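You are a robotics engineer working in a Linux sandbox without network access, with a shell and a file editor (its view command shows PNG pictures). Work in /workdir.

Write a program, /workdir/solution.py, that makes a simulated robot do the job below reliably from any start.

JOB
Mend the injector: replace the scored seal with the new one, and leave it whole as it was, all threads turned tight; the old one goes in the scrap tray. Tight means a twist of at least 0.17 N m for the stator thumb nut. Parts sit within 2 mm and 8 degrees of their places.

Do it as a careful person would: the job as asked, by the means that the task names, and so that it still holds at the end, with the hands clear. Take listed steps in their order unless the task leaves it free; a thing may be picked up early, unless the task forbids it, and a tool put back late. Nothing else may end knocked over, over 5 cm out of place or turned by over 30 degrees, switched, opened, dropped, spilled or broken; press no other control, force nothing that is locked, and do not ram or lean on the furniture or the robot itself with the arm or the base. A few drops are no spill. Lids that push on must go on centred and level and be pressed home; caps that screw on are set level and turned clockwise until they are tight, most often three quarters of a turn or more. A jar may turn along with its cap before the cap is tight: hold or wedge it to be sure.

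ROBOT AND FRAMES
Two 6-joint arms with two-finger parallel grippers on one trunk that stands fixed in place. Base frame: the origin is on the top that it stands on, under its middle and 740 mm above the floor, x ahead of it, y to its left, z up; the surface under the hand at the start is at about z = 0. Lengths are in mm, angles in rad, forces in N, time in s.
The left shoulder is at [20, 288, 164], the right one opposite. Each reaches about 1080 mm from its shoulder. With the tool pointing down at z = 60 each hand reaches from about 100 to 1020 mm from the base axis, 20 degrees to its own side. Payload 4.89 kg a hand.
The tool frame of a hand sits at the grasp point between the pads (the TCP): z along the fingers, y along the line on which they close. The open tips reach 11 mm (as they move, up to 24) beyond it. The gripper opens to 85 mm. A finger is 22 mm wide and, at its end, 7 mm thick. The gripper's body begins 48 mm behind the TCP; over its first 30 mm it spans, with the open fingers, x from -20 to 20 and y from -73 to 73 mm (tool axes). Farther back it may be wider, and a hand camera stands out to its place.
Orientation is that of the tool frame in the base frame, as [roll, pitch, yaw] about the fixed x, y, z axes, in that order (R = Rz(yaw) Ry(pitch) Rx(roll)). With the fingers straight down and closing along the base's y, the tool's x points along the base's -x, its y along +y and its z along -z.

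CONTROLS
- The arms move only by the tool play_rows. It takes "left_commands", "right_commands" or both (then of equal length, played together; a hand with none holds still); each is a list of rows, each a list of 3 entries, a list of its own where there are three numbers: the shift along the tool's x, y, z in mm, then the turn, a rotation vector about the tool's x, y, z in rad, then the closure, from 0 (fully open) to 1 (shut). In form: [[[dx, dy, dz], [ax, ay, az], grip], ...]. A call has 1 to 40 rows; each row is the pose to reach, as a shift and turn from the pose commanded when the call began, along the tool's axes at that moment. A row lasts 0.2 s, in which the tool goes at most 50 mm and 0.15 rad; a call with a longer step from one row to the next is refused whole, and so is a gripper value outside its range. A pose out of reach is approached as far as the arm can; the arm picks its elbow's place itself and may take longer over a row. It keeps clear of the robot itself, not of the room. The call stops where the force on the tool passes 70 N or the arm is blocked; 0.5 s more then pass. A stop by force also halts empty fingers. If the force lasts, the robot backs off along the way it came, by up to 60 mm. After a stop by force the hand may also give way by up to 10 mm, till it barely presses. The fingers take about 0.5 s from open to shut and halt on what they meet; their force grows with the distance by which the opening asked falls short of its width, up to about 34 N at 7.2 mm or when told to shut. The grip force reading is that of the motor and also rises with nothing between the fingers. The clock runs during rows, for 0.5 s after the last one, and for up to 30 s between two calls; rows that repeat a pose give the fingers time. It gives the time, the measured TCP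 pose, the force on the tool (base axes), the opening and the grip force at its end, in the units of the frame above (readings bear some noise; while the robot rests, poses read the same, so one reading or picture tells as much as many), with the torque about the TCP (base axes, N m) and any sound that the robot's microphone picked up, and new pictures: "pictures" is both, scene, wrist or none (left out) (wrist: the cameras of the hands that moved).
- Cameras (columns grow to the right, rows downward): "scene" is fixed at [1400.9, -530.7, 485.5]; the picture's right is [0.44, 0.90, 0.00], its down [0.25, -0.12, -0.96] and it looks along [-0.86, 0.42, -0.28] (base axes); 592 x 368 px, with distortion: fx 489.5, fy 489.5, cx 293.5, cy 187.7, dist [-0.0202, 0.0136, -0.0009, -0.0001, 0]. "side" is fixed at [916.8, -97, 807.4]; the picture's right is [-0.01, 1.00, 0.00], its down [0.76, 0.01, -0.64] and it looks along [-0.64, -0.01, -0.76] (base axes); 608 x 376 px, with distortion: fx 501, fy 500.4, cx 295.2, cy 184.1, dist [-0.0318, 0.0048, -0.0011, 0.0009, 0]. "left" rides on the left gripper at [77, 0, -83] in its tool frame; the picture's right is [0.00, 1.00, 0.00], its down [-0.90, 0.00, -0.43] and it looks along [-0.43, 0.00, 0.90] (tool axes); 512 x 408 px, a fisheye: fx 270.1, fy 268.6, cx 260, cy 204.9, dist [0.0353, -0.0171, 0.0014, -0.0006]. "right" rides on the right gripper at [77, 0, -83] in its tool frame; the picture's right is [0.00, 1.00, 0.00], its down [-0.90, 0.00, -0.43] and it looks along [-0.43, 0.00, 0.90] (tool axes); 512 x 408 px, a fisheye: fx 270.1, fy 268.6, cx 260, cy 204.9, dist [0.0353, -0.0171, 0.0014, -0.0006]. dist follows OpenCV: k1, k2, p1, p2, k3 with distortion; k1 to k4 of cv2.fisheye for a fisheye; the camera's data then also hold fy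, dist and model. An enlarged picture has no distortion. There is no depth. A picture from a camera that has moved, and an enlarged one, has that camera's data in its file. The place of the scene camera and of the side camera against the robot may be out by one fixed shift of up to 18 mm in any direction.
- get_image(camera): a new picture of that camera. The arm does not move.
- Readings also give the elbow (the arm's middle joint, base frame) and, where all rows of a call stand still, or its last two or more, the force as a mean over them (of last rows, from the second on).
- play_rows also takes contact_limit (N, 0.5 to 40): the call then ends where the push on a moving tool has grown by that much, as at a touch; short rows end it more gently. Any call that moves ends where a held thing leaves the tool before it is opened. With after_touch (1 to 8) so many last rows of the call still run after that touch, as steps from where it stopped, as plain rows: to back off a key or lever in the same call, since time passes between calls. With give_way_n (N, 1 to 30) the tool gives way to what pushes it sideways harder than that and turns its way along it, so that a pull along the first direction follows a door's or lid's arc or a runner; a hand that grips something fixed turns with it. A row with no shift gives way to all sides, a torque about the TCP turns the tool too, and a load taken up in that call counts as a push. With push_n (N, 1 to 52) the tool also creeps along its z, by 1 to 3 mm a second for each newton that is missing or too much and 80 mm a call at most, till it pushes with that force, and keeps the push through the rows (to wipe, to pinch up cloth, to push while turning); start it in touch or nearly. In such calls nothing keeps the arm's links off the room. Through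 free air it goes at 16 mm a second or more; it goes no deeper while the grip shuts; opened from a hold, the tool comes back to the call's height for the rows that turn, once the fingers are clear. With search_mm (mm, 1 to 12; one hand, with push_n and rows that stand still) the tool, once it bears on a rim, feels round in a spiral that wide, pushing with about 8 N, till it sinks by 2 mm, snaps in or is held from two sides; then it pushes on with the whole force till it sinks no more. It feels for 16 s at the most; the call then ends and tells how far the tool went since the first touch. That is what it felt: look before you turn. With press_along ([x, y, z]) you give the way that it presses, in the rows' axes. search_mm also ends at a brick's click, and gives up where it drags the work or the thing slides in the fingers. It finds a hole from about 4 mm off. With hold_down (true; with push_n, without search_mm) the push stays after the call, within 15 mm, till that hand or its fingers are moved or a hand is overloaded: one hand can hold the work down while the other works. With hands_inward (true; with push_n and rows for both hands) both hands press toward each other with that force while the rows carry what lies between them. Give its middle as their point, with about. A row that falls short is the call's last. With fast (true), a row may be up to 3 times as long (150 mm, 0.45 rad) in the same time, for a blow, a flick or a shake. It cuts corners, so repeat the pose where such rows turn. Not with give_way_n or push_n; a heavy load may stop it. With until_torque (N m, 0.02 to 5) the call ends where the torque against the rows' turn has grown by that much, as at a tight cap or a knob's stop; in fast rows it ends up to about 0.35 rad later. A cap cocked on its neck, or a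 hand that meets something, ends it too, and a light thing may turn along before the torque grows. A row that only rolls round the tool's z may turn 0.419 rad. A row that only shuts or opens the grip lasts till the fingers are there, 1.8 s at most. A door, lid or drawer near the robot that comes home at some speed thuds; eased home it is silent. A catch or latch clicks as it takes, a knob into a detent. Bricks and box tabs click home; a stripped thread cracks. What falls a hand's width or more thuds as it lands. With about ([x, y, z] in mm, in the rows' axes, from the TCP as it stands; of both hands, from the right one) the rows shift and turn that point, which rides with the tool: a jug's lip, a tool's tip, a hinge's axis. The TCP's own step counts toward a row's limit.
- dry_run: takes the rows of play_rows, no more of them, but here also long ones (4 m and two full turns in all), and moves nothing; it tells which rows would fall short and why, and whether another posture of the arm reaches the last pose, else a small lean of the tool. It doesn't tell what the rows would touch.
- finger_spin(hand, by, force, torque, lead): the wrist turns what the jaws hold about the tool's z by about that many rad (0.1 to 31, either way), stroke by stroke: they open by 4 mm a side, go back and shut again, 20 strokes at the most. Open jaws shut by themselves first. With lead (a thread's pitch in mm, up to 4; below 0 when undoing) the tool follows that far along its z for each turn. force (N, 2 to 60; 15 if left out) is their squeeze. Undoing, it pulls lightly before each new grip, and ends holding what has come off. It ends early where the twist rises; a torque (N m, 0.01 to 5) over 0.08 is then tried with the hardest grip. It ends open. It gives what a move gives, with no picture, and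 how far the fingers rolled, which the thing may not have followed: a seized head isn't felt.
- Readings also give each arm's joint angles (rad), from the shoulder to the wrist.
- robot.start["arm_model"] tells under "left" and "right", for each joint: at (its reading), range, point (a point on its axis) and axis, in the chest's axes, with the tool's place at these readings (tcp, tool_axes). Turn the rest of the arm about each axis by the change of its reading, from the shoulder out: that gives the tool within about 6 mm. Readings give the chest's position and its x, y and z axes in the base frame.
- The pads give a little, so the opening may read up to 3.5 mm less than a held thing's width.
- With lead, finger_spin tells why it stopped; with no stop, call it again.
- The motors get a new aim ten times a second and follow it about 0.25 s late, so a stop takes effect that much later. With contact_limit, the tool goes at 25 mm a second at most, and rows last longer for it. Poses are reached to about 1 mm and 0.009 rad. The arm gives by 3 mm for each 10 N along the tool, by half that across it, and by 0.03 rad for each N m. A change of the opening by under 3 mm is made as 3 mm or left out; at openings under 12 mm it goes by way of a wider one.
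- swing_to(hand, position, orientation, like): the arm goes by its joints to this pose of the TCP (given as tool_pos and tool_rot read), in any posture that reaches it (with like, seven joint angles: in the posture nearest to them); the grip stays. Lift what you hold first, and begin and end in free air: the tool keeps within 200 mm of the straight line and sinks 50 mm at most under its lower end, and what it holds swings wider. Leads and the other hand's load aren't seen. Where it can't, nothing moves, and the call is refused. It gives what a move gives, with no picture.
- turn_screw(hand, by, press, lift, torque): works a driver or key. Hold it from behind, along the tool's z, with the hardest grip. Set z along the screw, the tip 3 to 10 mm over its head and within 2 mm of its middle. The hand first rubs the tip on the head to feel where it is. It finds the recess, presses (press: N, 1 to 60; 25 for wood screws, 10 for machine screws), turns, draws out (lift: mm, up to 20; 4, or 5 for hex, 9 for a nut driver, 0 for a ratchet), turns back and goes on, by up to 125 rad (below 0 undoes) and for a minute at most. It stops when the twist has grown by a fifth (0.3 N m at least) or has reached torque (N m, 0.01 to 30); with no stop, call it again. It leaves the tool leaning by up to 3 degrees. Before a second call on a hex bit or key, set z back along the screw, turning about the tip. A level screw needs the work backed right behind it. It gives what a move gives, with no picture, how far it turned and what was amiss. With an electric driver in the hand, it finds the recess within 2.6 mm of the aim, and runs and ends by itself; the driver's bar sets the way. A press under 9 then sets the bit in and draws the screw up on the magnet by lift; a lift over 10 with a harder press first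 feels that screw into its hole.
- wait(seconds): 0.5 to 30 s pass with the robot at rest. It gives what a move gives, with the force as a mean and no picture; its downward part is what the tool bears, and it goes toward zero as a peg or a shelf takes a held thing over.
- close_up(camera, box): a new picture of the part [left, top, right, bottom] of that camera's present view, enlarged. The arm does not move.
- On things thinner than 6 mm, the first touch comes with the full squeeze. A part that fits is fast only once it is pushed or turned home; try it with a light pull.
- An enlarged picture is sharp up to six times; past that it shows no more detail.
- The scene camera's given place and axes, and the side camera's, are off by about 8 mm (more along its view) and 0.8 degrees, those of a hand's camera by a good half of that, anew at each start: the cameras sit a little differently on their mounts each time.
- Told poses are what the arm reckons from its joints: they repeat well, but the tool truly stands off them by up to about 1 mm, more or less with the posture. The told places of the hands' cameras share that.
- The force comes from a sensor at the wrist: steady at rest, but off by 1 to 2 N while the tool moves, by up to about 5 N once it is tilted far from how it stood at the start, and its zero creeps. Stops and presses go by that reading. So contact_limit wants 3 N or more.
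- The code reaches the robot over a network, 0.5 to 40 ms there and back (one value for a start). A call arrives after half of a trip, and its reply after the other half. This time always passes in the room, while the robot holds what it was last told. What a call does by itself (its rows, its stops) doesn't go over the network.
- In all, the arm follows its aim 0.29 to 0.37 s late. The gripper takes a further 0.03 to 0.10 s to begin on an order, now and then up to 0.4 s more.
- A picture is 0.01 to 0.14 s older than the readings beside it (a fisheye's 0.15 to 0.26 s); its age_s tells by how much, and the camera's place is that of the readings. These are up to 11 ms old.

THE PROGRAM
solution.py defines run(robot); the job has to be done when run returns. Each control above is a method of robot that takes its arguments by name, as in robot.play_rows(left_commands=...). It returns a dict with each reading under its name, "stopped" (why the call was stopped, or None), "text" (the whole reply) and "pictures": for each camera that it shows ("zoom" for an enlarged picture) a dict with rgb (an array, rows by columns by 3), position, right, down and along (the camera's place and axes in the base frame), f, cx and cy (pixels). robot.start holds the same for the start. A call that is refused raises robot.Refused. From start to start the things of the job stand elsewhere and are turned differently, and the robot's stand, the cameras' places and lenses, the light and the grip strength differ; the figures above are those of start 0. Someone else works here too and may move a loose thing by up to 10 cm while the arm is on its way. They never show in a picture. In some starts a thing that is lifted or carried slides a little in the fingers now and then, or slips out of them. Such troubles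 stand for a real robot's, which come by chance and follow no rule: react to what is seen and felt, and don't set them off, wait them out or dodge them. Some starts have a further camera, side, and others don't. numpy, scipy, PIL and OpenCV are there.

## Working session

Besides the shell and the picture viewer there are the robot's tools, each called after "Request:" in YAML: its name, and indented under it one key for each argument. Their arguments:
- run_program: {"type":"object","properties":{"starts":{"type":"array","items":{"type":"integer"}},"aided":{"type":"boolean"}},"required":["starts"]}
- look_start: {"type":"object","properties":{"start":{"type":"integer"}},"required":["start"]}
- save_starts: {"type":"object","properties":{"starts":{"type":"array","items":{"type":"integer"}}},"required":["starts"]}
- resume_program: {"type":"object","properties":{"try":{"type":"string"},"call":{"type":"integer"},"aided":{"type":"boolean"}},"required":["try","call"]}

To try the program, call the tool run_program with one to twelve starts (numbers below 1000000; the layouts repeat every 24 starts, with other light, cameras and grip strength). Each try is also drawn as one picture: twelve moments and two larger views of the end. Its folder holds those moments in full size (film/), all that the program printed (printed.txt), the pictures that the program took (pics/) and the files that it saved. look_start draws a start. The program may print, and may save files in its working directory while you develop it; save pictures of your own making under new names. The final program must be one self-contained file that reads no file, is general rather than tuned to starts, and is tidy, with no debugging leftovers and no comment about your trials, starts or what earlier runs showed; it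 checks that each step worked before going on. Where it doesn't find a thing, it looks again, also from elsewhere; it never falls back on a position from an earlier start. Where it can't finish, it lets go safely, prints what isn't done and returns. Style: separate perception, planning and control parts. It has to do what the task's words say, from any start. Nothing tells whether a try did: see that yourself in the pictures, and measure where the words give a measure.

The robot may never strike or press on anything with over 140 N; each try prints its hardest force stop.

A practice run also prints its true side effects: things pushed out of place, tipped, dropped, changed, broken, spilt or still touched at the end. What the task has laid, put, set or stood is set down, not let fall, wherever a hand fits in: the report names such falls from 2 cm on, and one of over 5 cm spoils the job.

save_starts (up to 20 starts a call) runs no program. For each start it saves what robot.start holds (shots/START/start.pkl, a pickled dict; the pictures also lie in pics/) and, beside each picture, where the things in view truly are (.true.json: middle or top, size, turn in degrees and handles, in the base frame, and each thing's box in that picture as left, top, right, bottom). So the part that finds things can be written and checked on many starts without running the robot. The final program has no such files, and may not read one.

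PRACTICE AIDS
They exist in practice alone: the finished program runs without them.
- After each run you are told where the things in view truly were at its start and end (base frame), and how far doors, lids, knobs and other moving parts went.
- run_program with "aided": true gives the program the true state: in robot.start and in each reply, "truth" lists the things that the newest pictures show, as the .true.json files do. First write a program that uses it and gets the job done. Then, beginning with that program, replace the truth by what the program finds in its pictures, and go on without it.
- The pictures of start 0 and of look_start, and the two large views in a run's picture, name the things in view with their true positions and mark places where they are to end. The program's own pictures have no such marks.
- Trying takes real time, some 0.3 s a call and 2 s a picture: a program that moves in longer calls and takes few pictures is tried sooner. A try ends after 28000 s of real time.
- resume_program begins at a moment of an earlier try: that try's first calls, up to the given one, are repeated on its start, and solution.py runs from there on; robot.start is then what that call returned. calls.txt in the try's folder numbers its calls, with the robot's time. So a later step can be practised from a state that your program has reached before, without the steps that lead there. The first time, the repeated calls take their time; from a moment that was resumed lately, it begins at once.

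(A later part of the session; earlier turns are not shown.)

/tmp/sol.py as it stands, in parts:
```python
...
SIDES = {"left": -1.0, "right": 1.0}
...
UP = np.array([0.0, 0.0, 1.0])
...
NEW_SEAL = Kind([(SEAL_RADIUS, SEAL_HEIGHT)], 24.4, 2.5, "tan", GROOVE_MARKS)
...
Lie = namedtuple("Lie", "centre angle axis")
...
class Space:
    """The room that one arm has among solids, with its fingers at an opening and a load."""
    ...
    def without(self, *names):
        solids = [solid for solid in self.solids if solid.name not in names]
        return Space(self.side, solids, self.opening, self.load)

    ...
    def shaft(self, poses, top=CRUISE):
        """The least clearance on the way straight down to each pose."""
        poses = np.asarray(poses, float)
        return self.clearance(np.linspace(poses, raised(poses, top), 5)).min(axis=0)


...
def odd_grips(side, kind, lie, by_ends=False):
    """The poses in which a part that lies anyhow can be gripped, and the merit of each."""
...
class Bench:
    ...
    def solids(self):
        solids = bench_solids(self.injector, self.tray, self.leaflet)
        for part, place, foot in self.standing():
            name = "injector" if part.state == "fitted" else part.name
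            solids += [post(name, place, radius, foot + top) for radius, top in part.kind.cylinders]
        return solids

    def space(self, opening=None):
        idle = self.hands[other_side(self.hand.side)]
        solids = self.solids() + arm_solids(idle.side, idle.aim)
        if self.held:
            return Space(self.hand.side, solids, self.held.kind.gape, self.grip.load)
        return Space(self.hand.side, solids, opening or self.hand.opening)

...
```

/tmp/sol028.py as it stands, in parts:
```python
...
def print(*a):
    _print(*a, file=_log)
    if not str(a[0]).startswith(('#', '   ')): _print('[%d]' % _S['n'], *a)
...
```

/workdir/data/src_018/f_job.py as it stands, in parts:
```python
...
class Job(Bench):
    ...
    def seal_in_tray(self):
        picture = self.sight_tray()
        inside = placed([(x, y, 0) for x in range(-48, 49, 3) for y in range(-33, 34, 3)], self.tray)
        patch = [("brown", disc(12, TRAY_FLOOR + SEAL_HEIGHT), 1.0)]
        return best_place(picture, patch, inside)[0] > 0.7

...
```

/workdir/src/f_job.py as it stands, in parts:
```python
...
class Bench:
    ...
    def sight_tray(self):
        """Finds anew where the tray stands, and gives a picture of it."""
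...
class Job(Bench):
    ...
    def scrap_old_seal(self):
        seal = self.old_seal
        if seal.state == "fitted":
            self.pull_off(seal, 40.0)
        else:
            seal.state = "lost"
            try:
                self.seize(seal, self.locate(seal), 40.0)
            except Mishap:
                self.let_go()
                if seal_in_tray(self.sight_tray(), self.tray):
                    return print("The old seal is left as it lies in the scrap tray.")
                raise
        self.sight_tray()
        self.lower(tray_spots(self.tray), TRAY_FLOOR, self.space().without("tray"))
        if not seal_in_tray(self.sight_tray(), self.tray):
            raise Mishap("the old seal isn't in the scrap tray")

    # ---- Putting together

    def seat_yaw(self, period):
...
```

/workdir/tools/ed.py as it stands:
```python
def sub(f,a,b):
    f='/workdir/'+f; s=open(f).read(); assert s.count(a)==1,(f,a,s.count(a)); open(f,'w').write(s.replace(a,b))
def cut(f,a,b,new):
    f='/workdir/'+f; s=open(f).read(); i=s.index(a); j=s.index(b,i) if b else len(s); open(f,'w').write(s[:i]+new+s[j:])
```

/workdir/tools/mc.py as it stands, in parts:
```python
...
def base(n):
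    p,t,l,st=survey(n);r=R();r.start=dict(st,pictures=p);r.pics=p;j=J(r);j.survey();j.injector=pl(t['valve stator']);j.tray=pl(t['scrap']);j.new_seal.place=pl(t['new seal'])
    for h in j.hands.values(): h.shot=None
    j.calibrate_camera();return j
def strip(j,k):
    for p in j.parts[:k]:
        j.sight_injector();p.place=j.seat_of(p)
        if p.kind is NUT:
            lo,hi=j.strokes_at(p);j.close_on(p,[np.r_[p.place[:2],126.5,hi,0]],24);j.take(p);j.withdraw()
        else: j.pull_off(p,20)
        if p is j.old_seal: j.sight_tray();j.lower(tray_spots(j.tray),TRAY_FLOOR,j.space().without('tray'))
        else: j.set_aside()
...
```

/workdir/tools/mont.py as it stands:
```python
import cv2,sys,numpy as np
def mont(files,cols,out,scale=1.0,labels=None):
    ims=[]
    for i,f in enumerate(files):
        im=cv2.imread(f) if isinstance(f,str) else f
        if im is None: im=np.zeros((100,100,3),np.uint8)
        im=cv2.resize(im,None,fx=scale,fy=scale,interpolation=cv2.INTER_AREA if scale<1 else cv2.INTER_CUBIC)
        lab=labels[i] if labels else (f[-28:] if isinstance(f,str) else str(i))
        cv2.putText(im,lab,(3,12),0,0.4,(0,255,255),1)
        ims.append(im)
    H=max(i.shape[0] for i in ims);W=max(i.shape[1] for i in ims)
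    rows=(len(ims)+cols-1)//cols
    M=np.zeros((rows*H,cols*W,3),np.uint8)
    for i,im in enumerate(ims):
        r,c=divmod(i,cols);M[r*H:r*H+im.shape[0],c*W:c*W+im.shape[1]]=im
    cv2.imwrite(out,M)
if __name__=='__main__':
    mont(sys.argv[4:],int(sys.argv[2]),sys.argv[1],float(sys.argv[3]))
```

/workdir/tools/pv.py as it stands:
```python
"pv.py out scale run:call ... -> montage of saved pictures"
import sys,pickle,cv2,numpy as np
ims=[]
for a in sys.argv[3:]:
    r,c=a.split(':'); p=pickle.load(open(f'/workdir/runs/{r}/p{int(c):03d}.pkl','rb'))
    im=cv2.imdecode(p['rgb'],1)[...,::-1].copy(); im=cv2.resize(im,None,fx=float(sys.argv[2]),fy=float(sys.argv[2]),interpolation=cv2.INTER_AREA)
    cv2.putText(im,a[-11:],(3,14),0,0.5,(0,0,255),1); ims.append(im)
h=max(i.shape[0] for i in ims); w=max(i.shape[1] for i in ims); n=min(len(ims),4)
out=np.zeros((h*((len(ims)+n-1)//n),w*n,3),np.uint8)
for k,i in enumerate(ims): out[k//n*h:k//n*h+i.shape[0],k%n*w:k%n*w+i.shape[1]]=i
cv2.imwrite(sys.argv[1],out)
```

Request:
run_program:
  starts: [43,19,11,29,34,36,30,44]

```text
start 43: the program ran to its end; ended at 1150 s after 570 calls; force stops 0; side effects: none; picture: runs/036_start43/film.png
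truly, at the start (base frame, mm): new seal middle [8.0, 194.0, 4.0], turned 31.0 degrees; valve stator middle [164.0, 184.0, 81.0], turned -123.0 degrees; stator thumb nut middle [189.0, 168.0, 99.0], turned -123.0 degrees; stator thumb nut middle [165.0, 214.0, 99.0], turned -123.0 degrees; stator thumb nut middle [137.0, 170.0, 99.0], turned -123.0 degrees; scrap top [275.0, 374.0, 4.0], turned -123.0 degrees; leaflet middle [445.0, 89.0, 133.0], turned -137.0 degrees; amber bottle middle [709.0, 308.0, 50.0], turned -132.0 degrees; injector body middle [164.0, 184.0, 49.0], turned -123.0 degrees
truly, at the end (base frame, mm): new seal middle [164.0, 184.0, 71.0], turned -3.0 degrees; valve stator middle [164.0, 184.0, 81.0], turned -123.0 degrees; stator thumb nut middle [189.0, 168.0, 99.0], turned 40.0 degrees; stator thumb nut middle [165.0, 214.0, 99.0], turned 98.0 degrees; stator thumb nut middle [137.0, 170.0, 99.0], turned 44.0 degrees; scored seal middle [279.0, 377.0, 8.0], turned -122.0 degrees; scrap top [275.0, 374.0, 4.0], turned -123.0 degrees; injector body middle [164.0, 184.0, 49.0], turned -123.0 degrees; leaflet middle [445.0, 89.0, 133.0], turned -137.0 degrees; scrap tray middle [275.0, 374.0, 13.0], turned -123.0 degrees
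[79] FAULT ['travel<lower<set_aside<remove_nut', 0, 0] move<travel<lower<set_aside<remove_nut
[80] Trying again: the right hand didn't get there: injected: the held thing left the tool.
[232] FAULT ['withdraw<pick<fit_new', 0, 100] move<withdraw<pick<fit_new_seal
[233] Trying again: the right hand didn't get there: injected: the held thing left the tool.
[383] Trying again: the second nut isn't between the fingers.
[417] Trying again: the right hand didn't get there: stopped in row 9 (right hand): the held thing left the tool; the commanded pose is now the measured one.
[566] The injector is mended, and the old seal is in the scrap tray.
[570] real 1465 cpu 37

start 19: the program ran to its end; ended at 858 s after 403 calls; force stops 0; side effects: none; picture: runs/036_start19/film.png
truly, at the start (base frame, mm): new seal middle [8.0, 194.0, 4.0], turned 31.0 degrees; valve stator middle [164.0, 184.0, 81.0], turned -123.0 degrees; stator thumb nut middle [189.0, 168.0, 99.0], turned -123.0 degrees; stator thumb nut middle [165.0, 214.0, 99.0], turned -123.0 degrees; stator thumb nut middle [137.0, 170.0, 99.0], turned -123.0 degrees; scrap top [275.0, 374.0, 4.0], turned -123.0 degrees; leaflet middle [445.0, 89.0, 133.0], turned -137.0 degrees; scrap tray middle [275.0, 374.0, 13.0], turned -123.0 degrees; amber bottle middle [709.0, 308.0, 50.0], turned -132.0 degrees
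truly, at the end (base frame, mm): new seal middle [164.0, 184.0, 71.0], turned -3.0 degrees; valve stator middle [165.0, 184.0, 81.0], turned -123.0 degrees; stator thumb nut middle [189.0, 168.0, 99.0], turned 35.0 degrees; stator thumb nut middle [166.0, 214.0, 99.0], turned 46.0 degrees; stator thumb nut middle [137.0, 170.0, 99.0], turned 45.0 degrees; scored seal middle [278.0, 376.0, 8.0], turned -124.0 degrees; scrap top [275.0, 374.0, 4.0], turned -123.0 degrees; injector body middle [164.0, 184.0, 49.0], turned -123.0 degrees; leaflet middle [445.0, 89.0, 133.0], turned -137.0 degrees; scrap tray middle [275.0, 374.0, 13.0], turned -123.0 degrees
[78] FAULT ['travel<lower<set_aside<remove_nut', 0, 0] move<travel<lower<set_aside<remove_nut
[79] Trying again: the right hand didn't get there: injected: the held thing left the tool.
[300] Trying again: there is no free way for the hand.
[399] The injector is mended, and the old seal is in the scrap tray.
[403] real 1209 cpu 22

start 11: the program ran to its end; ended at 967 s after 459 calls; force stops 0; side effects: none; picture: runs/036_start11/film.png
truly, at the start (base frame, mm): new seal middle [145.0, 48.0, 4.0], turned 121.0 degrees; valve stator middle [174.0, 180.0, 81.0], turned -124.0 degrees; stator thumb nut middle [199.0, 163.0, 99.0], turned -124.0 degrees; stator thumb nut middle [176.0, 209.0, 99.0], turned -124.0 degrees; stator thumb nut middle [147.0, 167.0, 99.0], turned -124.0 degrees; scrap top [290.0, 367.0, 4.0], turned -124.0 degrees; leaflet middle [443.0, 125.0, 133.0], turned -114.0 degrees; injector body middle [174.0, 180.0, 49.0], turned -124.0 degrees
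truly, at the end (base frame, mm): new seal middle [174.0, 180.0, 71.0], turned 115.0 degrees; valve stator middle [173.0, 180.0, 81.0], turned -124.0 degrees; stator thumb nut middle [198.0, 163.0, 99.0], turned -132.0 degrees; stator thumb nut middle [176.0, 209.0, 99.0], turned 10.0 degrees; stator thumb nut middle [147.0, 167.0, 99.0], turned -46.0 degrees; scored seal middle [289.0, 363.0, 8.0], turned -125.0 degrees; scrap top [290.0, 367.0, 4.0], turned -124.0 degrees; injector body middle [174.0, 180.0, 49.0], turned -124.0 degrees; leaflet middle [443.0, 125.0, 133.0], turned -114.0 degrees; scrap tray middle [290.0, 367.0, 13.0], turned -124.0 degrees
[49] FAULT ['travel<lower<set_aside<remove_nut', 0, 0] move<travel<lower<set_aside<remove_nut
[50] Trying again: the right hand didn't get there: injected: the held thing left the tool.
[235] Trying again: the first nut isn't where it was.
[455] The injector is mended, and the old seal is in the scrap tray.
[459] real 1333 cpu 25

start 29: the program ran to its end; ended at 1015 s after 482 calls; force stops 0; side effects: none; picture: runs/036_start29/film.png
truly, at the start (base frame, mm): new seal middle [375.0, 110.0, 4.0], turned -176.0 degrees; valve stator middle [339.0, -60.0, 81.0], turned 123.0 degrees; stator thumb nut middle [314.0, -76.0, 99.0], turned 123.0 degrees; stator thumb nut middle [366.0, -73.0, 99.0], turned 123.0 degrees; stator thumb nut middle [337.0, -30.0, 99.0], turned 123.0 degrees; scrap top [468.0, -238.0, 4.0], turned 123.0 degrees; leaflet middle [151.0, -244.0, 133.0], turned 127.0 degrees; injector body middle [339.0, -60.0, 49.0], turned 123.0 degrees; scrap tray middle [468.0, -238.0, 13.0], turned 123.0 degrees
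truly, at the end (base frame, mm): new seal middle [339.0, -60.0, 71.0], turned 123.0 degrees; valve stator middle [339.0, -60.0, 81.0], turned 123.0 degrees; stator thumb nut middle [314.0, -76.0, 99.0], turned 111.0 degrees; stator thumb nut middle [365.0, -73.0, 99.0], turned -83.0 degrees; stator thumb nut middle [337.0, -30.0, 99.0], turned -70.0 degrees; scored seal middle [469.0, -243.0, 8.0], turned 130.0 degrees; scrap top [468.0, -238.0, 4.0], turned 123.0 degrees; injector body middle [339.0, -60.0, 49.0], turned 123.0 degrees; leaflet middle [151.0, -244.0, 133.0], turned 127.0 degrees; scrap tray middle [468.0, -238.0, 13.0], turned 123.0 degrees
[228] FAULT ['withdraw<pick<fit_nut', 0, 120, 0, 0.1] move<withdraw<pick<fit_nut
[229] Trying again: the left hand didn't get there: injected: the held thing left the tool.
[478] The injector is mended, and the old seal is in the scrap tray.
[482] real 1355 cpu 25

start 34: the program ran to its end; ended at 949 s after 467 calls; force stops 0; side effects: none; picture: runs/036_start34/film.png
truly, at the start (base frame, mm): new seal middle [97.0, 236.0, 4.0], turned 91.0 degrees; valve stator middle [143.0, 52.0, 81.0], turned 90.0 degrees; stator thumb nut middle [113.0, 52.0, 99.0], turned 90.0 degrees; stator thumb nut middle [158.0, 26.0, 99.0], turned 90.0 degrees; stator thumb nut middle [158.0, 78.0, 99.0], turned 90.0 degrees; scrap top [153.0, -168.0, 4.0], turned 90.0 degrees; leaflet middle [523.0, 838.0, 133.0], turned -180.0 degrees
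truly, at the end (base frame, mm): new seal middle [143.0, 52.0, 71.0], turned 90.0 degrees; valve stator middle [143.0, 52.0, 81.0], turned 90.0 degrees; stator thumb nut middle [113.0, 52.0, 99.0], turned -127.0 degrees; stator thumb nut middle [158.0, 26.0, 99.0], turned -118.0 degrees; stator thumb nut middle [158.0, 78.0, 99.0], turned 178.0 degrees; scored seal middle [155.0, -164.0, 8.0], turned 82.0 degrees; scrap top [153.0, -168.0, 4.0], turned 90.0 degrees; injector body middle [143.0, 52.0, 49.0], turned 90.0 degrees; scrap tray middle [153.0, -168.0, 13.0], turned 90.0 degrees; leaflet middle [-193.0, 13.0, 133.0], turned 95.0 degrees
[206] Trying again: the stator isn't between the fingers.
[370] FAULT ['withdraw<pick<fit_nut', 0, 110, 0, -0.1] move<withdraw<pick<fit_nut
[371] Trying again: the right hand didn't get there: injected: the held thing left the tool.
[463] The injector is mended, and the old seal is in the scrap tray.
[467] real 1297 cpu 33

start 36: the program ran to its end; ended at 945 s after 448 calls; force stops 0; side effects: none; picture: runs/036_start36/film.png
truly, at the start (base frame, mm): new seal middle [52.0, 154.0, 4.0], turned 98.0 degrees; valve stator middle [189.0, 170.0, 81.0], turned -127.0 degrees; stator thumb nut middle [213.0, 152.0, 99.0], turned -127.0 degrees; stator thumb nut middle [193.0, 200.0, 99.0], turned -127.0 degrees; stator thumb nut middle [162.0, 158.0, 99.0], turned -127.0 degrees; scrap top [313.0, 352.0, 4.0], turned -127.0 degrees
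truly, at the end (base frame, mm): new seal middle [189.0, 170.0, 71.0], turned 113.0 degrees; valve stator middle [189.0, 169.0, 81.0], turned -127.0 degrees; stator thumb nut middle [213.0, 152.0, 99.0], turned 40.0 degrees; stator thumb nut middle [193.0, 200.0, 99.0], turned 32.0 degrees; stator thumb nut middle [161.0, 158.0, 99.0], turned 19.0 degrees; scored seal middle [309.0, 349.0, 8.0], turned -130.0 degrees; scrap top [313.0, 352.0, 4.0], turned -127.0 degrees; injector body middle [189.0, 170.0, 49.0], turned -127.0 degrees; leaflet middle [464.0, 78.0, 133.0], turned -125.0 degrees; scrap tray middle [313.0, 352.0, 13.0], turned -127.0 degrees
[79] FAULT ['lower<set_aside<remove_nut', 0, 110, 0, 0.1] move<lower<set_aside<remove_nut
[80] Trying again: the left hand didn't get there: injected: the held thing left the tool.
[444] The injector is mended, and the old seal is in the scrap tray.
[448] real 1282 cpu 26

start 30: the program ran to its end; ended at 553 s after 277 calls; force stops 0; side effects: none; picture: runs/036_start30/film.png
truly, at the start (base frame, mm): new seal middle [146.0, 50.0, 4.0], turned 63.0 degrees; valve stator middle [124.0, -80.0, 81.0], turned 134.0 degrees; stator thumb nut middle [102.0, -101.0, 99.0], turned 134.0 degrees; stator thumb nut middle [153.0, -89.0, 99.0], turned 134.0 degrees; stator thumb nut middle [117.0, -51.0, 99.0], turned 134.0 degrees; scrap top [284.0, -232.0, 4.0], turned 134.0 degrees
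truly, at the end (base frame, mm): new seal middle [103.0, -23.0, 18.0], turned 30.0 degrees; valve stator middle [339.0, 20.0, 19.0], turned 133.0 degrees; stator thumb nut middle [281.0, -60.0, 15.0], turned -37.0 degrees; stator thumb nut middle [240.0, 21.0, 15.0], turned -44.0 degrees; stator thumb nut middle [219.0, 102.0, 15.0], turned -47.0 degrees; scored seal middle [284.0, -235.0, 8.0], turned 162.0 degrees; scrap top [284.0, -232.0, 4.0], turned 134.0 degrees; injector body middle [124.0, -80.0, 49.0], turned 134.0 degrees; leaflet middle [-126.0, -163.0, 133.0], turned 122.0 degrees; scrap tray middle [284.0, -232.0, 13.0], turned 134.0 degrees
[166] FAULT ['sight_injector<fit_new', 0, 0] move<travel<look_at<sight_injector<fit_new_seal
[167] Trying again: the left hand didn't get there: injected: the held thing left the tool.
[183] Trying again: there is no free way for the hand.
[198] Trying again: there is no free way for the hand.
[213] Trying again: there is no free way for the hand.
[228] Trying again: there is no free way for the hand.
[243] Trying again: there is no free way for the hand.
[258] Trying again: there is no free way for the hand.
[273] Giving up: there is no free way for the hand. Not done: fit the new seal; put the stator back; screw the first nut tight; screw the second nut tight; screw the third nut tight.
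[277] real 724 cpu 55

start 44: the program ran to its end; ended at 817 s after 381 calls; force stops 0; side effects: none; picture: runs/036_start44/film.png
truly, at the start (base frame, mm): new seal middle [397.0, -155.0, 4.0], turned -135.0 degrees; valve stator middle [279.0, -122.0, 81.0], turned -84.0 degrees; stator thumb nut middle [309.0, -119.0, 99.0], turned -84.0 degrees; stator thumb nut middle [261.0, -98.0, 99.0], turned -84.0 degrees; stator thumb nut middle [267.0, -150.0, 99.0], turned -84.0 degrees; scrap top [246.0, 95.0, 4.0], turned -84.0 degrees; leaflet middle [617.0, 8.0, 133.0], turned -88.0 degrees; scrap tray middle [246.0, 95.0, 13.0], turned -84.0 degrees; amber bottle middle [624.0, 317.0, 50.0], turned -93.0 degrees; lint free wipes box middle [715.0, -528.0, 35.0], turned -77.0 degrees; injector body middle [279.0, -122.0, 49.0], turned -84.0 degrees
truly, at the end (base frame, mm): new seal middle [279.0, -123.0, 71.0], turned -84.0 degrees; valve stator middle [278.0, -123.0, 81.0], turned -84.0 degrees; stator thumb nut middle [309.0, -119.0, 99.0], turned 73.0 degrees; stator thumb nut middle [261.0, -98.0, 99.0], turned 48.0 degrees; stator thumb nut middle [267.0, -150.0, 99.0], turned 70.0 degrees; scored seal middle [243.0, 100.0, 8.0], turned -88.0 degrees; scrap top [246.0, 95.0, 4.0], turned -84.0 degrees; injector body middle [279.0, -123.0, 49.0], turned -84.0 degrees; scrap tray middle [246.0, 95.0, 13.0], turned -84.0 degrees; leaflet middle [617.0, 8.0, 133.0], turned -88.0 degrees
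[108] FAULT ['travel<lower<set_aside<remove_nut', 0, 0] move<travel<lower<set_aside<remove_nut
[109] Trying again: the right hand didn't get there: injected: the held thing left the tool.
[377] The injector is mended, and the old seal is in the scrap tray.
[381] real 1179 cpu 15
```

```bash
cd /workdir; grep -c "leant on" runs/036*/log.txt; tools/lg 036_start30 167 183 170 | grep -v "move<travel"; python3 tools/pv.py /tmp/v.png 1.0 $(tools/lg 036_start30 172 183 | grep "close_up" | sed 's/#\([0-9]*\).*/036_start30:\1/')
```

```text
runs/036_start11/log.txt:0
runs/036_start19/log.txt:0
runs/036_start29/log.txt:0
runs/036_start30/log.txt:0
runs/036_start34/log.txt:0
runs/036_start36/log.txt:0
runs/036_start43/log.txt:0
runs/036_start44/log.txt:0
Trying again: the left hand didn't get there: injected: the held thing left the tool.
#168 404 l strain<let_go<recover [105.5, -23.8, 180.0] 2 F [0.5, 0.4, 0.3] Tz 0.01 w 22.0 0.0
#169 405 l jaws<release<let_go<recover [105.5, -23.8, 180.0] 2 F [0.3, 0.2, 0.3] Tz 0.01 w 42.0 0.0
#170 406 l feel<let_go<recover [105.5, -23.8, 180.0] 2 F [0.2, 0.4, 0.2] Tz 0.01 w 42.0 0.2
#173 close_up close_view<look_at<sight_injector<retrieve<recover
   measure BODY_MARKS guess [123.86 -80.88   2.34] 0.0 -> [123.77 -80.85   2.34   0.  ] [0. 0.] fit 0.94
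#176 close_up close_view<look_at<views_around<small_part_lie<examine<locate<retrieve<recover
#179 close_up close_view<look_at<views_around<small_part_lie<examine<locate<retrieve<recover
#183 close_up close_view<look_at<views_around<small_part_lie<examine<locate<retrieve<recover
   fit_shape blob [103.1 -23.9  16. ] -> [102.6  -23.9   19.75] [-0.3  -0.25 -0.92] 0.932839635705101
   measure GROOVE_MARKS guess [103.95 -22.79  -1.53] 23.9 -> [102.67 -23.95  -1.57  22.49] [-10. -20.] fit 1.00
   measure GROOVE_MARKS guess [103.95 -22.79  -1.53] 23.9 -> [102.51 -24.2   -1.57  22.62] [-6. 15.] fit 0.97
   measure GROOVE_MARKS guess [103.95 -22.79  -1.53] 23.9 -> [102.35 -24.03  -1.57  22.54] [-17.  -8.] fit 1.00
Trying again: there is no free way for the hand.
```

View /tmp/v.png

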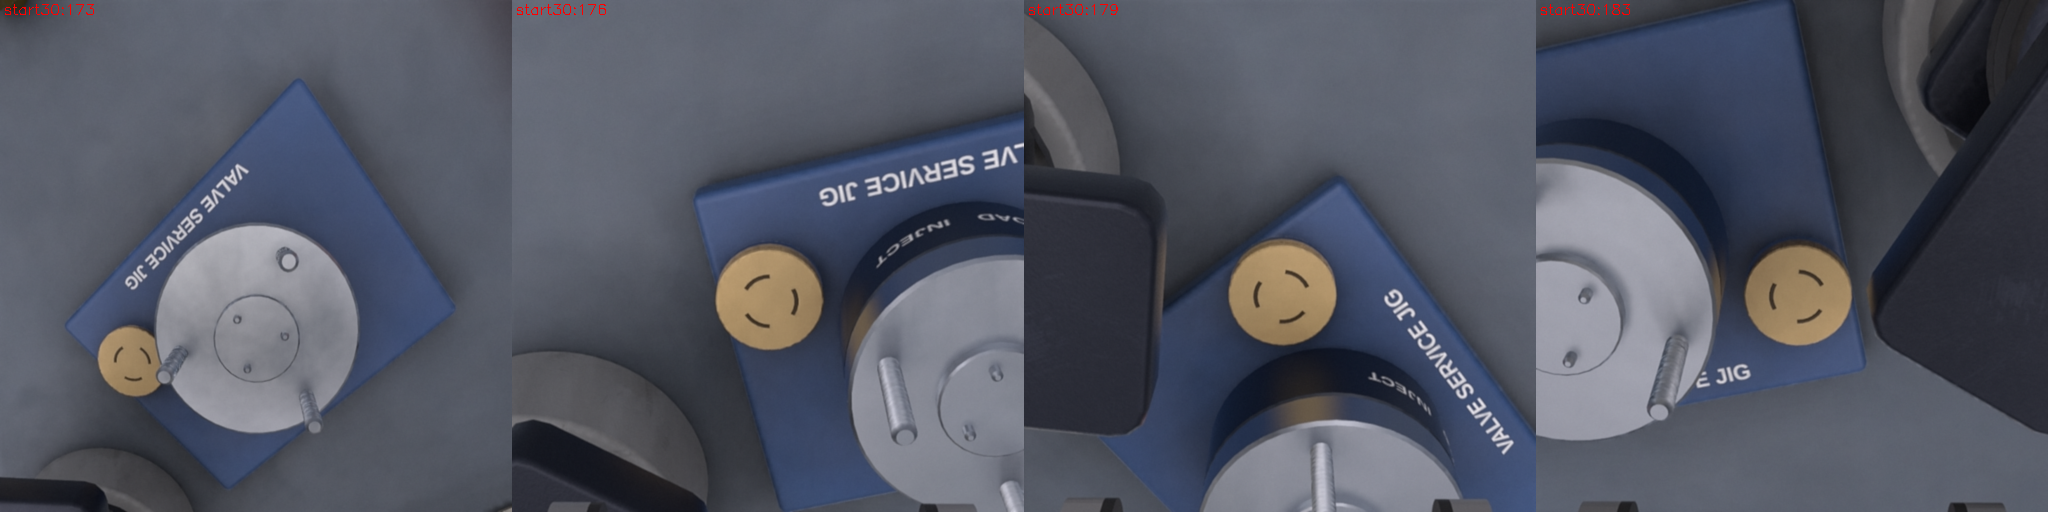

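```bash
cd /workdir && cat > /tmp/a.py <<'E'
import sys;sys.argv=['x'];sys.path.insert(0,'/workdir/tools')
from mc import *
import mc
j=base(30);strip(j,5);j.new_seal.state='lost'
print(j.hand.side,j.leaflet,{s:h.aim for s,h in j.hands.items()})
lie=Lie(np.array([102.5,-24,18.]),-1.57,UP)
for side in SIDES:
  poses,merits=odd_grips(side,NEW_SEAL,lie)
  sp=j.space(42) if side==j.hand.side else Space(side,j.solids(),42)
  rooms=sp.shaft(poses); o=np.argsort(-rooms)[:5]
  print(side,len(poses),(rooms>=0).sum())
  for i in o: print(poses[i],rooms[i].round(1),{n:round(float(sp.without(n).shaft(poses[i])),1) for n in ('injector','bracket','mast','arm','leaflet')})
E
python3 /tmp/a.py
```

```text
left [-128.   -164.      2.13] {'left': array([ 283.23, -234.38,  180.  ,    4.4 ,    0.  ]), 'right': array([ 299.14, -407.12,  675.92,    5.07,    0.  ])}
left 4320 0
[110.13 -14.91  29.29   4.01  -0.5 ] -2.0 {'injector': 3.6, 'bracket': -2.0, 'mast': -2.0, 'arm': -2.0, 'leaflet': -2.0}
[109.49 -15.67  32.69   4.01  -0.5 ] -2.0 {'injector': 2.0, 'bracket': -2.0, 'mast': -2.0, 'arm': -2.0, 'leaflet': -2.0}
[110.9  -13.99  31.49   0.87   0.5 ] -2.0 {'injector': 4.0, 'bracket': -2.0, 'mast': -2.0, 'arm': -2.0, 'leaflet': -2.0}
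[109.49 -15.67  32.69   0.87   0.5 ] -2.0 {'injector': 2.0, 'bracket': -2.0, 'mast': -2.0, 'arm': -2.0, 'leaflet': -2.0}
[108.72 -16.59  30.49   0.87   0.5 ] -2.0 {'injector': 1.6, 'bracket': -2.0, 'mast': -2.0, 'arm': -2.0, 'leaflet': -2.0}
right 4320 0
[ 87.28 -24.    35.44   3.14   0.5 ] -48.1 {'injector': -48.1, 'bracket': -48.1, 'mast': -48.1, 'arm': -48.1, 'leaflet': -47.8}
[ 87.28 -24.    35.44   6.28  -0.5 ] -48.1 {'injector': -48.1, 'bracket': -48.1, 'mast': -48.1, 'arm': -48.1, 'leaflet': -47.8}
[ 89.47 -24.    36.63   3.14   0.5 ] -48.4 {'injector': -48.4, 'bracket': -48.4, 'mast': -48.4, 'arm': -48.4, 'leaflet': -47.3}
[ 89.47 -24.    36.63   6.28  -0.5 ] -48.4 {'injector': -48.4, 'bracket': -48.4, 'mast': -48.4, 'arm': -48.4, 'leaflet': -47.3}
[ 91.66 -24.    37.83   3.14   0.5 ] -48.8 {'injector': -48.8, 'bracket': -48.8, 'mast': -48.8, 'arm': -48.8, 'leaflet': -46.4}
```

```bash
cd /workdir && python3 - <<'E'
import sys;sys.path.insert(0,'/workdir/tools')
from ed import *
sub('src/f_job.py','''                if seal_in_tray(self.sight_tray(), self.tray):
                    return print("The old seal is left as it lies in the scrap tray.")
                raise
''','''                if not seal_in_tray(self.sight_tray(), self.tray):
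                    raise
                print("The old seal can't be picked up again, and stays as it lies in the tray.")
                return
''')
E
tools/build.sh && python3 tools/lint.py; awk 'length>100' solution.py | wc -l; grep -n -i "open(\|pickle\|truth\|FAULT\|start [0-9]\|run [0-9]\|debug\|TODO" solution.py; grep -n "print(" solution.py; cp solution.py data/sol_037.py; md5sum solution.py
```

```text
2038 solution.py
unused globals []
unused members []
unknown members {'STEP'}
0
1754:                print(f"Trying again: {mishap}.")
1880:                print("The old seal can't be picked up again, and stays as it lies in the tray.")
2032:        print("The injector is mended, and the old seal is in the scrap tray.")
2034:        print(f"Giving up: {trouble}. Not done: {'; '.join(name for name, *_ in steps)}.")
2038:        print(f"The hand isn't clear: {trouble}.")
cc7b354d774b48725923544378b7adcf  solution.py
```

Request:
run_program:
  starts: [91,92,93,94,95,96,97,98,99,100,101,102]

```text
start 91: the program ran to its end; ended at 837 s after 374 calls; force stops 0; side effects: none; picture: runs/037_start91/film.png
truly, at the start (base frame, mm): new seal middle [8.0, 194.0, 4.0], turned 31.0 degrees; valve stator middle [164.0, 184.0, 81.0], turned -123.0 degrees; stator thumb nut middle [189.0, 168.0, 99.0], turned -123.0 degrees; stator thumb nut middle [165.0, 214.0, 99.0], turned -123.0 degrees; stator thumb nut middle [137.0, 170.0, 99.0], turned -123.0 degrees; scrap top [275.0, 374.0, 4.0], turned -123.0 degrees; leaflet middle [445.0, 89.0, 133.0], turned -137.0 degrees; scrap tray middle [275.0, 374.0, 13.0], turned -123.0 degrees
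truly, at the end (base frame, mm): new seal middle [164.0, 184.0, 71.0], turned -3.0 degrees; valve stator middle [164.0, 184.0, 81.0], turned -122.0 degrees; stator thumb nut middle [189.0, 168.0, 99.0], turned 37.0 degrees; stator thumb nut middle [165.0, 214.0, 99.0], turned 31.0 degrees; stator thumb nut middle [137.0, 170.0, 99.0], turned 42.0 degrees; scored seal middle [279.0, 377.0, 8.0], turned -116.0 degrees; scrap top [275.0, 374.0, 4.0], turned -123.0 degrees; injector body middle [164.0, 184.0, 49.0], turned -123.0 degrees; leaflet middle [445.0, 89.0, 133.0], turned -137.0 degrees; scrap tray middle [275.0, 374.0, 13.0], turned -123.0 degrees
The injector is mended, and the old seal is in the scrap tray.

start 92: the program ran to its end; ended at 829 s after 370 calls; force stops 0; side effects: none; picture: runs/037_start92/film.png
truly, at the start (base frame, mm): new seal middle [397.0, -155.0, 4.0], turned -135.0 degrees; valve stator middle [279.0, -123.0, 81.0], turned -84.0 degrees; stator thumb nut middle [309.0, -119.0, 99.0], turned -84.0 degrees; stator thumb nut middle [261.0, -98.0, 99.0], turned -84.0 degrees; stator thumb nut middle [267.0, -150.0, 99.0], turned -84.0 degrees; scrap top [246.0, 95.0, 4.0], turned -84.0 degrees; leaflet middle [617.0, 7.0, 133.0], turned -88.0 degrees; lint free wipes box middle [714.0, -529.0, 35.0], turned -77.0 degrees; injector body middle [279.0, -123.0, 49.0], turned -84.0 degrees; scrap tray middle [246.0, 95.0, 13.0], turned -84.0 degrees; amber bottle middle [624.0, 316.0, 50.0], turned -93.0 degrees; amber bottle middle [735.0, -813.0, 88.0], turned -3.0 degrees; chemical jar middle [606.0, -837.0, 43.0], turned 13.0 degrees
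truly, at the end (base frame, mm): new seal middle [279.0, -123.0, 71.0], turned -84.0 degrees; valve stator middle [279.0, -122.0, 81.0], turned -84.0 degrees; stator thumb nut middle [309.0, -119.0, 99.0], turned 74.0 degrees; stator thumb nut middle [261.0, -98.0, 99.0], turned 48.0 degrees; stator thumb nut middle [267.0, -150.0, 99.0], turned 67.0 degrees; scored seal middle [245.0, 101.0, 8.0], turned -80.0 degrees; scrap top [246.0, 95.0, 4.0], turned -84.0 degrees; injector body middle [279.0, -123.0, 49.0], turned -84.0 degrees; scrap tray middle [246.0, 95.0, 13.0], turned -84.0 degrees; leaflet middle [617.0, 7.0, 133.0], turned -88.0 degrees
The injector is mended, and the old seal is in the scrap tray.

start 93: the program ran to its end; ended at 902 s after 419 calls; force stops 0; side effects: none; picture: runs/037_start93/film.png
truly, at the start (base frame, mm): new seal middle [260.0, -291.0, 4.0], turned 0.0 degrees; valve stator middle [267.0, -130.0, 81.0], turned -85.0 degrees; stator thumb nut middle [296.0, -127.0, 99.0], turned -85.0 degrees; stator thumb nut middle [249.0, -105.0, 99.0], turned -85.0 degrees; stator thumb nut middle [254.0, -157.0, 99.0], turned -85.0 degrees; scrap top [237.0, 88.0, 4.0], turned -85.0 degrees; leaflet middle [547.0, -219.0, 133.0], turned -99.0 degrees; injector body middle [267.0, -130.0, 49.0], turned -85.0 degrees; lint free wipes box middle [696.0, -542.0, 35.0], turned -78.0 degrees; scrap tray middle [237.0, 88.0, 13.0], turned -85.0 degrees
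truly, at the end (base frame, mm): new seal middle [266.0, -130.0, 71.0], turned 35.0 degrees; valve stator middle [265.0, -130.0, 81.0], turned -85.0 degrees; stator thumb nut middle [296.0, -127.0, 99.0], turned 75.0 degrees; stator thumb nut middle [249.0, -105.0, 99.0], turned 72.0 degrees; stator thumb nut middle [253.0, -157.0, 99.0], turned 65.0 degrees; scored seal middle [233.0, 91.0, 8.0], turned -131.0 degrees; scrap top [237.0, 88.0, 4.0], turned -85.0 degrees; injector body middle [266.0, -130.0, 49.0], turned -85.0 degrees; leaflet middle [547.0, -219.0, 133.0], turned -99.0 degrees; scrap tray middle [237.0, 88.0, 13.0], turned -85.0 degrees
Trying again: the new seal isn't between the fingers.
The injector is mended, and the old seal is in the scrap tray.

start 94: the program ran to its end; ended at 815 s after 368 calls; force stops 0; side effects: none; picture: runs/037_start94/film.png
truly, at the start (base frame, mm): new seal middle [46.0, 171.0, 4.0], turned -163.0 degrees; valve stator middle [137.0, 17.0, 81.0], turned 103.0 degrees; stator thumb nut middle [107.0, 10.0, 99.0], turned 103.0 degrees; stator thumb nut middle [157.0, -5.0, 99.0], turned 103.0 degrees; stator thumb nut middle [146.0, 45.0, 99.0], turned 103.0 degrees; scrap top [195.0, -196.0, 4.0], turned 103.0 degrees
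truly, at the end (base frame, mm): new seal middle [137.0, 17.0, 71.0], turned 103.0 degrees; valve stator middle [137.0, 17.0, 81.0], turned 102.0 degrees; stator thumb nut middle [107.0, 10.0, 99.0], turned 73.0 degrees; stator thumb nut middle [157.0, -5.0, 99.0], turned -121.0 degrees; stator thumb nut middle [146.0, 45.0, 99.0], turned -114.0 degrees; scored seal middle [200.0, -193.0, 8.0], turned 99.0 degrees; scrap top [195.0, -196.0, 4.0], turned 103.0 degrees; injector body middle [137.0, 17.0, 49.0], turned 103.0 degrees; scrap tray middle [195.0, -196.0, 13.0], turned 103.0 degrees; leaflet middle [-204.0, -55.0, 133.0], turned 97.0 degrees
The injector is mended, and the old seal is in the scrap tray.

start 95: the program ran to its end; ended at 919 s after 431 calls; force stops 0; side effects: none; picture: runs/037_start95/film.png
truly, at the start (base frame, mm): new seal middle [81.0, -124.0, 4.0], turned -112.0 degrees; valve stator middle [221.0, -124.0, 81.0], turned -59.0 degrees; stator thumb nut middle [247.0, -108.0, 99.0], turned -59.0 degrees; stator thumb nut middle [195.0, -109.0, 99.0], turned -59.0 degrees; stator thumb nut middle [222.0, -154.0, 99.0], turned -59.0 degrees; scrap top [98.0, 59.0, 4.0], turned -59.0 degrees; leaflet middle [409.0, -58.0, 133.0], turned -63.0 degrees; lint free wipes box middle [788.0, -306.0, 35.0], turned -52.0 degrees; injector body middle [221.0, -124.0, 49.0], turned -59.0 degrees
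truly, at the end (base frame, mm): new seal middle [221.0, -124.0, 71.0], turned -59.0 degrees; valve stator middle [221.0, -124.0, 81.0], turned -59.0 degrees; stator thumb nut middle [247.0, -108.0, 99.0], turned 74.0 degrees; stator thumb nut middle [195.0, -109.0, 99.0], turned -70.0 degrees; stator thumb nut middle [222.0, -154.0, 99.0], turned 29.0 degrees; scored seal middle [98.0, 56.0, 8.0], turned 34.0 degrees; scrap top [98.0, 59.0, 4.0], turned -59.0 degrees; injector body middle [221.0, -124.0, 49.0], turned -59.0 degrees; leaflet middle [409.0, -58.0, 133.0], turned -63.0 degrees; scrap tray middle [98.0, 59.0, 13.0], turned -59.0 degrees
Trying again: the new seal isn't between the fingers.
Trying again: there is no free way for the hand.
The injector is mended, and the old seal is in the scrap tray.

start 96: the program ran to its end; ended at 1010 s after 481 calls; force stops 0; side effects: none; picture: runs/037_start96/film.png
truly, at the start (base frame, mm): new seal middle [217.0, 36.0, 4.0], turned 21.0 degrees; valve stator middle [317.0, -105.0, 81.0], turned 142.0 degrees; stator thumb nut middle [299.0, -128.0, 99.0], turned 142.0 degrees; stator thumb nut middle [347.0, -109.0, 99.0], turned 142.0 degrees; stator thumb nut middle [306.0, -77.0, 99.0], turned 142.0 degrees; scrap top [497.0, -231.0, 4.0], turned 142.0 degrees; leaflet middle [242.0, -275.0, 133.0], turned 131.0 degrees; scrap tray middle [497.0, -231.0, 13.0], turned 142.0 degrees; injector body middle [317.0, -105.0, 49.0], turned 142.0 degrees; amber bottle middle [394.0, -658.0, 50.0], turned 133.0 degrees
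truly, at the end (base frame, mm): new seal middle [317.0, -104.0, 71.0], turned 22.0 degrees; valve stator middle [318.0, -104.0, 81.0], turned 143.0 degrees; stator thumb nut middle [299.0, -128.0, 99.0], turned -57.0 degrees; stator thumb nut middle [347.0, -108.0, 99.0], turned 158.0 degrees; stator thumb nut middle [306.0, -76.0, 99.0], turned -62.0 degrees; scored seal middle [501.0, -236.0, 8.0], turned 150.0 degrees; scrap top [497.0, -231.0, 4.0], turned 142.0 degrees; injector body middle [317.0, -104.0, 49.0], turned 143.0 degrees; leaflet middle [242.0, -275.0, 133.0], turned 131.0 degrees; scrap tray middle [497.0, -231.0, 13.0], turned 142.0 degrees
Trying again: the second nut isn't between the fingers.
The injector is mended, and the old seal is in the scrap tray.

start 97: the program ran to its end; ended at 795 s after 374 calls; force stops 0; side effects: none; picture: runs/037_start97/film.png
truly, at the start (base frame, mm): new seal middle [46.0, 156.0, 4.0], turned 132.0 degrees; valve stator middle [119.0, 44.0, 81.0], turned 98.0 degrees; stator thumb nut middle [89.0, 40.0, 99.0], turned 98.0 degrees; stator thumb nut middle [138.0, 21.0, 99.0], turned 98.0 degrees; stator thumb nut middle [130.0, 72.0, 99.0], turned 98.0 degrees; scrap top [160.0, -172.0, 4.0], turned 98.0 degrees
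truly, at the end (base frame, mm): new seal middle [119.0, 44.0, 71.0], turned 98.0 degrees; valve stator middle [119.0, 44.0, 81.0], turned 99.0 degrees; stator thumb nut middle [89.0, 40.0, 99.0], turned -104.0 degrees; stator thumb nut middle [138.0, 21.0, 99.0], turned -101.0 degrees; stator thumb nut middle [130.0, 72.0, 99.0], turned -108.0 degrees; scored seal middle [160.0, -176.0, 8.0], turned 94.0 degrees; scrap top [160.0, -172.0, 4.0], turned 98.0 degrees; injector body middle [119.0, 44.0, 49.0], turned 98.0 degrees; leaflet middle [-163.0, 31.0, 133.0], turned 98.0 degrees; scrap tray middle [160.0, -172.0, 13.0], turned 98.0 degrees
The injector is mended, and the old seal is in the scrap tray.

start 98: the program ran to its end; ended at 805 s after 364 calls; force stops 0; side effects: none; picture: runs/037_start98/film.png
truly, at the start (base frame, mm): new seal middle [156.0, -247.0, 4.0], turned 120.0 degrees; valve stator middle [168.0, -128.0, 81.0], turned -89.0 degrees; stator thumb nut middle [198.0, -127.0, 99.0], turned -89.0 degrees; stator thumb nut middle [153.0, -102.0, 99.0], turned -89.0 degrees; stator thumb nut middle [154.0, -154.0, 99.0], turned -89.0 degrees; scrap top [154.0, 92.0, 4.0], turned -89.0 degrees; leaflet middle [397.0, -215.0, 133.0], turned -83.0 degrees; lint free wipes box middle [568.0, -569.0, 35.0], turned -82.0 degrees; injector body middle [168.0, -128.0, 49.0], turned -89.0 degrees; scrap tray middle [154.0, 92.0, 13.0], turned -89.0 degrees
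truly, at the end (base frame, mm): valve stator middle [169.0, -127.0, 81.0], turned -88.0 degrees; stator thumb nut middle [198.0, -127.0, 99.0], turned 66.0 degrees; stator thumb nut middle [153.0, -102.0, 99.0], turned 58.0 degrees; stator thumb nut middle [154.0, -154.0, 99.0], turned 66.0 degrees; scored seal middle [150.0, 88.0, 8.0], turned -69.0 degrees; scrap top [154.0, 92.0, 4.0], turned -89.0 degrees; injector body middle [168.0, -128.0, 49.0], turned -89.0 degrees; leaflet middle [397.0, -215.0, 133.0], turned -83.0 degrees; scrap tray middle [154.0, 92.0, 13.0], turned -89.0 degrees
The injector is mended, and the old seal is in the scrap tray.

start 99: the program ran to its end; ended at 915 s after 425 calls; force stops 0; side effects: none; picture: runs/037_start99/film.png
truly, at the start (base frame, mm): new seal middle [275.0, -210.0, 4.0], turned -161.0 degrees; valve stator middle [177.0, -44.0, 81.0], turned -58.0 degrees; stator thumb nut middle [202.0, -28.0, 99.0], turned -58.0 degrees; stator thumb nut middle [150.0, -30.0, 99.0], turned -58.0 degrees; stator thumb nut middle [178.0, -74.0, 99.0], turned -58.0 degrees; scrap top [52.0, 137.0, 4.0], turned -58.0 degrees; leaflet middle [506.0, 39.0, 133.0], turned -43.0 degrees; chemical jar middle [782.0, -545.0, 43.0], turned 39.0 degrees; amber bottle middle [887.0, -468.0, 88.0], turned 23.0 degrees; lint free wipes box middle [746.0, -221.0, 35.0], turned -51.0 degrees
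truly, at the end (base frame, mm): new seal middle [177.0, -44.0, 71.0], turned -177.0 degrees; valve stator middle [177.0, -45.0, 81.0], turned -58.0 degrees; stator thumb nut middle [202.0, -28.0, 99.0], turned 110.0 degrees; stator thumb nut middle [150.0, -30.0, 99.0], turned 101.0 degrees; stator thumb nut middle [178.0, -74.0, 99.0], turned 102.0 degrees; scored seal middle [52.0, 133.0, 8.0], turned -98.0 degrees; scrap top [52.0, 137.0, 4.0], turned -58.0 degrees; injector body middle [177.0, -44.0, 49.0], turned -58.0 degrees; scrap tray middle [52.0, 137.0, 13.0], turned -58.0 degrees; leaflet middle [506.0, 39.0, 133.0], turned -43.0 degrees
Trying again: the new seal has slid in the fingers.
Trying again: the stator isn't between the fingers.
The injector is mended, and the old seal is in the scrap tray.

start 100: the program ran to its end; ended at 1082 s after 557 calls; force stops 0; side effects: none; picture: runs/037_start100/film.png
truly, at the start (base frame, mm): new seal middle [178.0, 211.0, 4.0], turned -123.0 degrees; valve stator middle [85.0, 135.0, 81.0], turned 96.0 degrees; stator thumb nut middle [55.0, 132.0, 99.0], turned 96.0 degrees; stator thumb nut middle [103.0, 111.0, 99.0], turned 96.0 degrees; stator thumb nut middle [97.0, 163.0, 99.0], turned 96.0 degrees; scrap top [118.0, -82.0, 4.0], turned 96.0 degrees
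truly, at the end (base frame, mm): new seal middle [86.0, 136.0, 71.0], turned -145.0 degrees; valve stator middle [86.0, 136.0, 81.0], turned 95.0 degrees; stator thumb nut middle [56.0, 133.0, 99.0], turned -115.0 degrees; stator thumb nut middle [103.0, 111.0, 99.0], turned -111.0 degrees; stator thumb nut middle [98.0, 163.0, 99.0], turned -156.0 degrees; scored seal middle [119.0, -81.0, 8.0], turned -65.0 degrees; scrap top [118.0, -82.0, 4.0], turned 96.0 degrees; injector body middle [85.0, 136.0, 49.0], turned 95.0 degrees; leaflet middle [-190.0, 222.0, 133.0], turned 94.0 degrees; scrap tray middle [118.0, -82.0, 13.0], turned 96.0 degrees
Trying again: the stator isn't between the fingers.
Trying again: the right hand didn't get there: stopped in row 6 (right hand): the held thing left the tool; the commanded pose is now the measured one.
Trying again: the right hand didn't get there: stopped in row 6 (right hand): the held thing left the tool; the commanded pose is now the measured one.
The injector is mended, and the old seal is in the scrap tray.

start 101: the program ran to its end; ended at 879 s after 423 calls; force stops 0; side effects: none; picture: runs/037_start101/film.png
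truly, at the start (base frame, mm): new seal middle [375.0, 110.0, 4.0], turned -176.0 degrees; valve stator middle [339.0, -60.0, 81.0], turned 123.0 degrees; stator thumb nut middle [314.0, -76.0, 99.0], turned 123.0 degrees; stator thumb nut middle [366.0, -73.0, 99.0], turned 123.0 degrees; stator thumb nut middle [337.0, -30.0, 99.0], turned 123.0 degrees; scrap top [468.0, -238.0, 4.0], turned 123.0 degrees; leaflet middle [151.0, -244.0, 133.0], turned 127.0 degrees; injector body middle [339.0, -60.0, 49.0], turned 123.0 degrees; scrap tray middle [468.0, -238.0, 13.0], turned 123.0 degrees
truly, at the end (base frame, mm): new seal middle [338.0, -60.0, 71.0], turned -117.0 degrees; valve stator middle [338.0, -59.0, 81.0], turned 123.0 degrees; stator thumb nut middle [313.0, -76.0, 99.0], turned -69.0 degrees; stator thumb nut middle [365.0, -73.0, 99.0], turned -84.0 degrees; stator thumb nut middle [337.0, -29.0, 99.0], turned -65.0 degrees; scored seal middle [469.0, -243.0, 8.0], turned 130.0 degrees; scrap top [468.0, -238.0, 4.0], turned 123.0 degrees; injector body middle [338.0, -59.0, 49.0], turned 123.0 degrees; leaflet middle [151.0, -244.0, 133.0], turned 127.0 degrees; scrap tray middle [468.0, -238.0, 13.0], turned 123.0 degrees
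Trying again: the left hand didn't get there: stopped in row 6 (left hand): the held thing left the tool; the commanded pose is now the measured one.
Trying again: the second nut has slid in the fingers.
The injector is mended, and the old seal is in the scrap tray.

start 102: the program ran to its end; ended at 837 s after 371 calls; force stops 0; side effects: none; picture: runs/037_start102/film.png
truly, at the start (base frame, mm): new seal middle [146.0, 50.0, 4.0], turned 63.0 degrees; valve stator middle [124.0, -80.0, 81.0], turned 134.0 degrees; stator thumb nut middle [102.0, -101.0, 99.0], turned 134.0 degrees; stator thumb nut middle [153.0, -89.0, 99.0], turned 134.0 degrees; stator thumb nut middle [117.0, -51.0, 99.0], turned 134.0 degrees; scrap top [284.0, -232.0, 4.0], turned 134.0 degrees; scrap tray middle [284.0, -232.0, 13.0], turned 134.0 degrees; injector body middle [124.0, -80.0, 49.0], turned 134.0 degrees
truly, at the end (base frame, mm): new seal middle [123.0, -80.0, 71.0], turned 13.0 degrees; valve stator middle [123.0, -80.0, 81.0], turned 133.0 degrees; stator thumb nut middle [102.0, -101.0, 99.0], turned -56.0 degrees; stator thumb nut middle [152.0, -89.0, 99.0], turned -63.0 degrees; stator thumb nut middle [116.0, -51.0, 99.0], turned -69.0 degrees; scored seal middle [279.0, -232.0, 8.0], turned 94.0 degrees; scrap top [284.0, -232.0, 4.0], turned 134.0 degrees; injector body middle [124.0, -80.0, 49.0], turned 134.0 degrees; leaflet middle [-126.0, -163.0, 133.0], turned 122.0 degrees; scrap tray middle [284.0, -232.0, 13.0], turned 134.0 degrees
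The injector is mended, and the old seal is in the scrap tray.
```

```bash
cd /workdir; ls runs/037_start98/pics/*.png | wc -l; python3 tools/mont.py /tmp/v98.png 9 0.42 $(ls runs/037_start98/pics/*.png | tail -36); ls runs/037_start100/pics/*.png | wc -l; python3 tools/mont.py /tmp/v100.png 12 0.33 $(ls runs/037_start100/pics/*zoom.png | tail -60); python3 tools/mont.py /tmp/v101.png 12 0.33 $(ls runs/037_start101/pics/*zoom.png | tail -48)
```

```text
43
74
```

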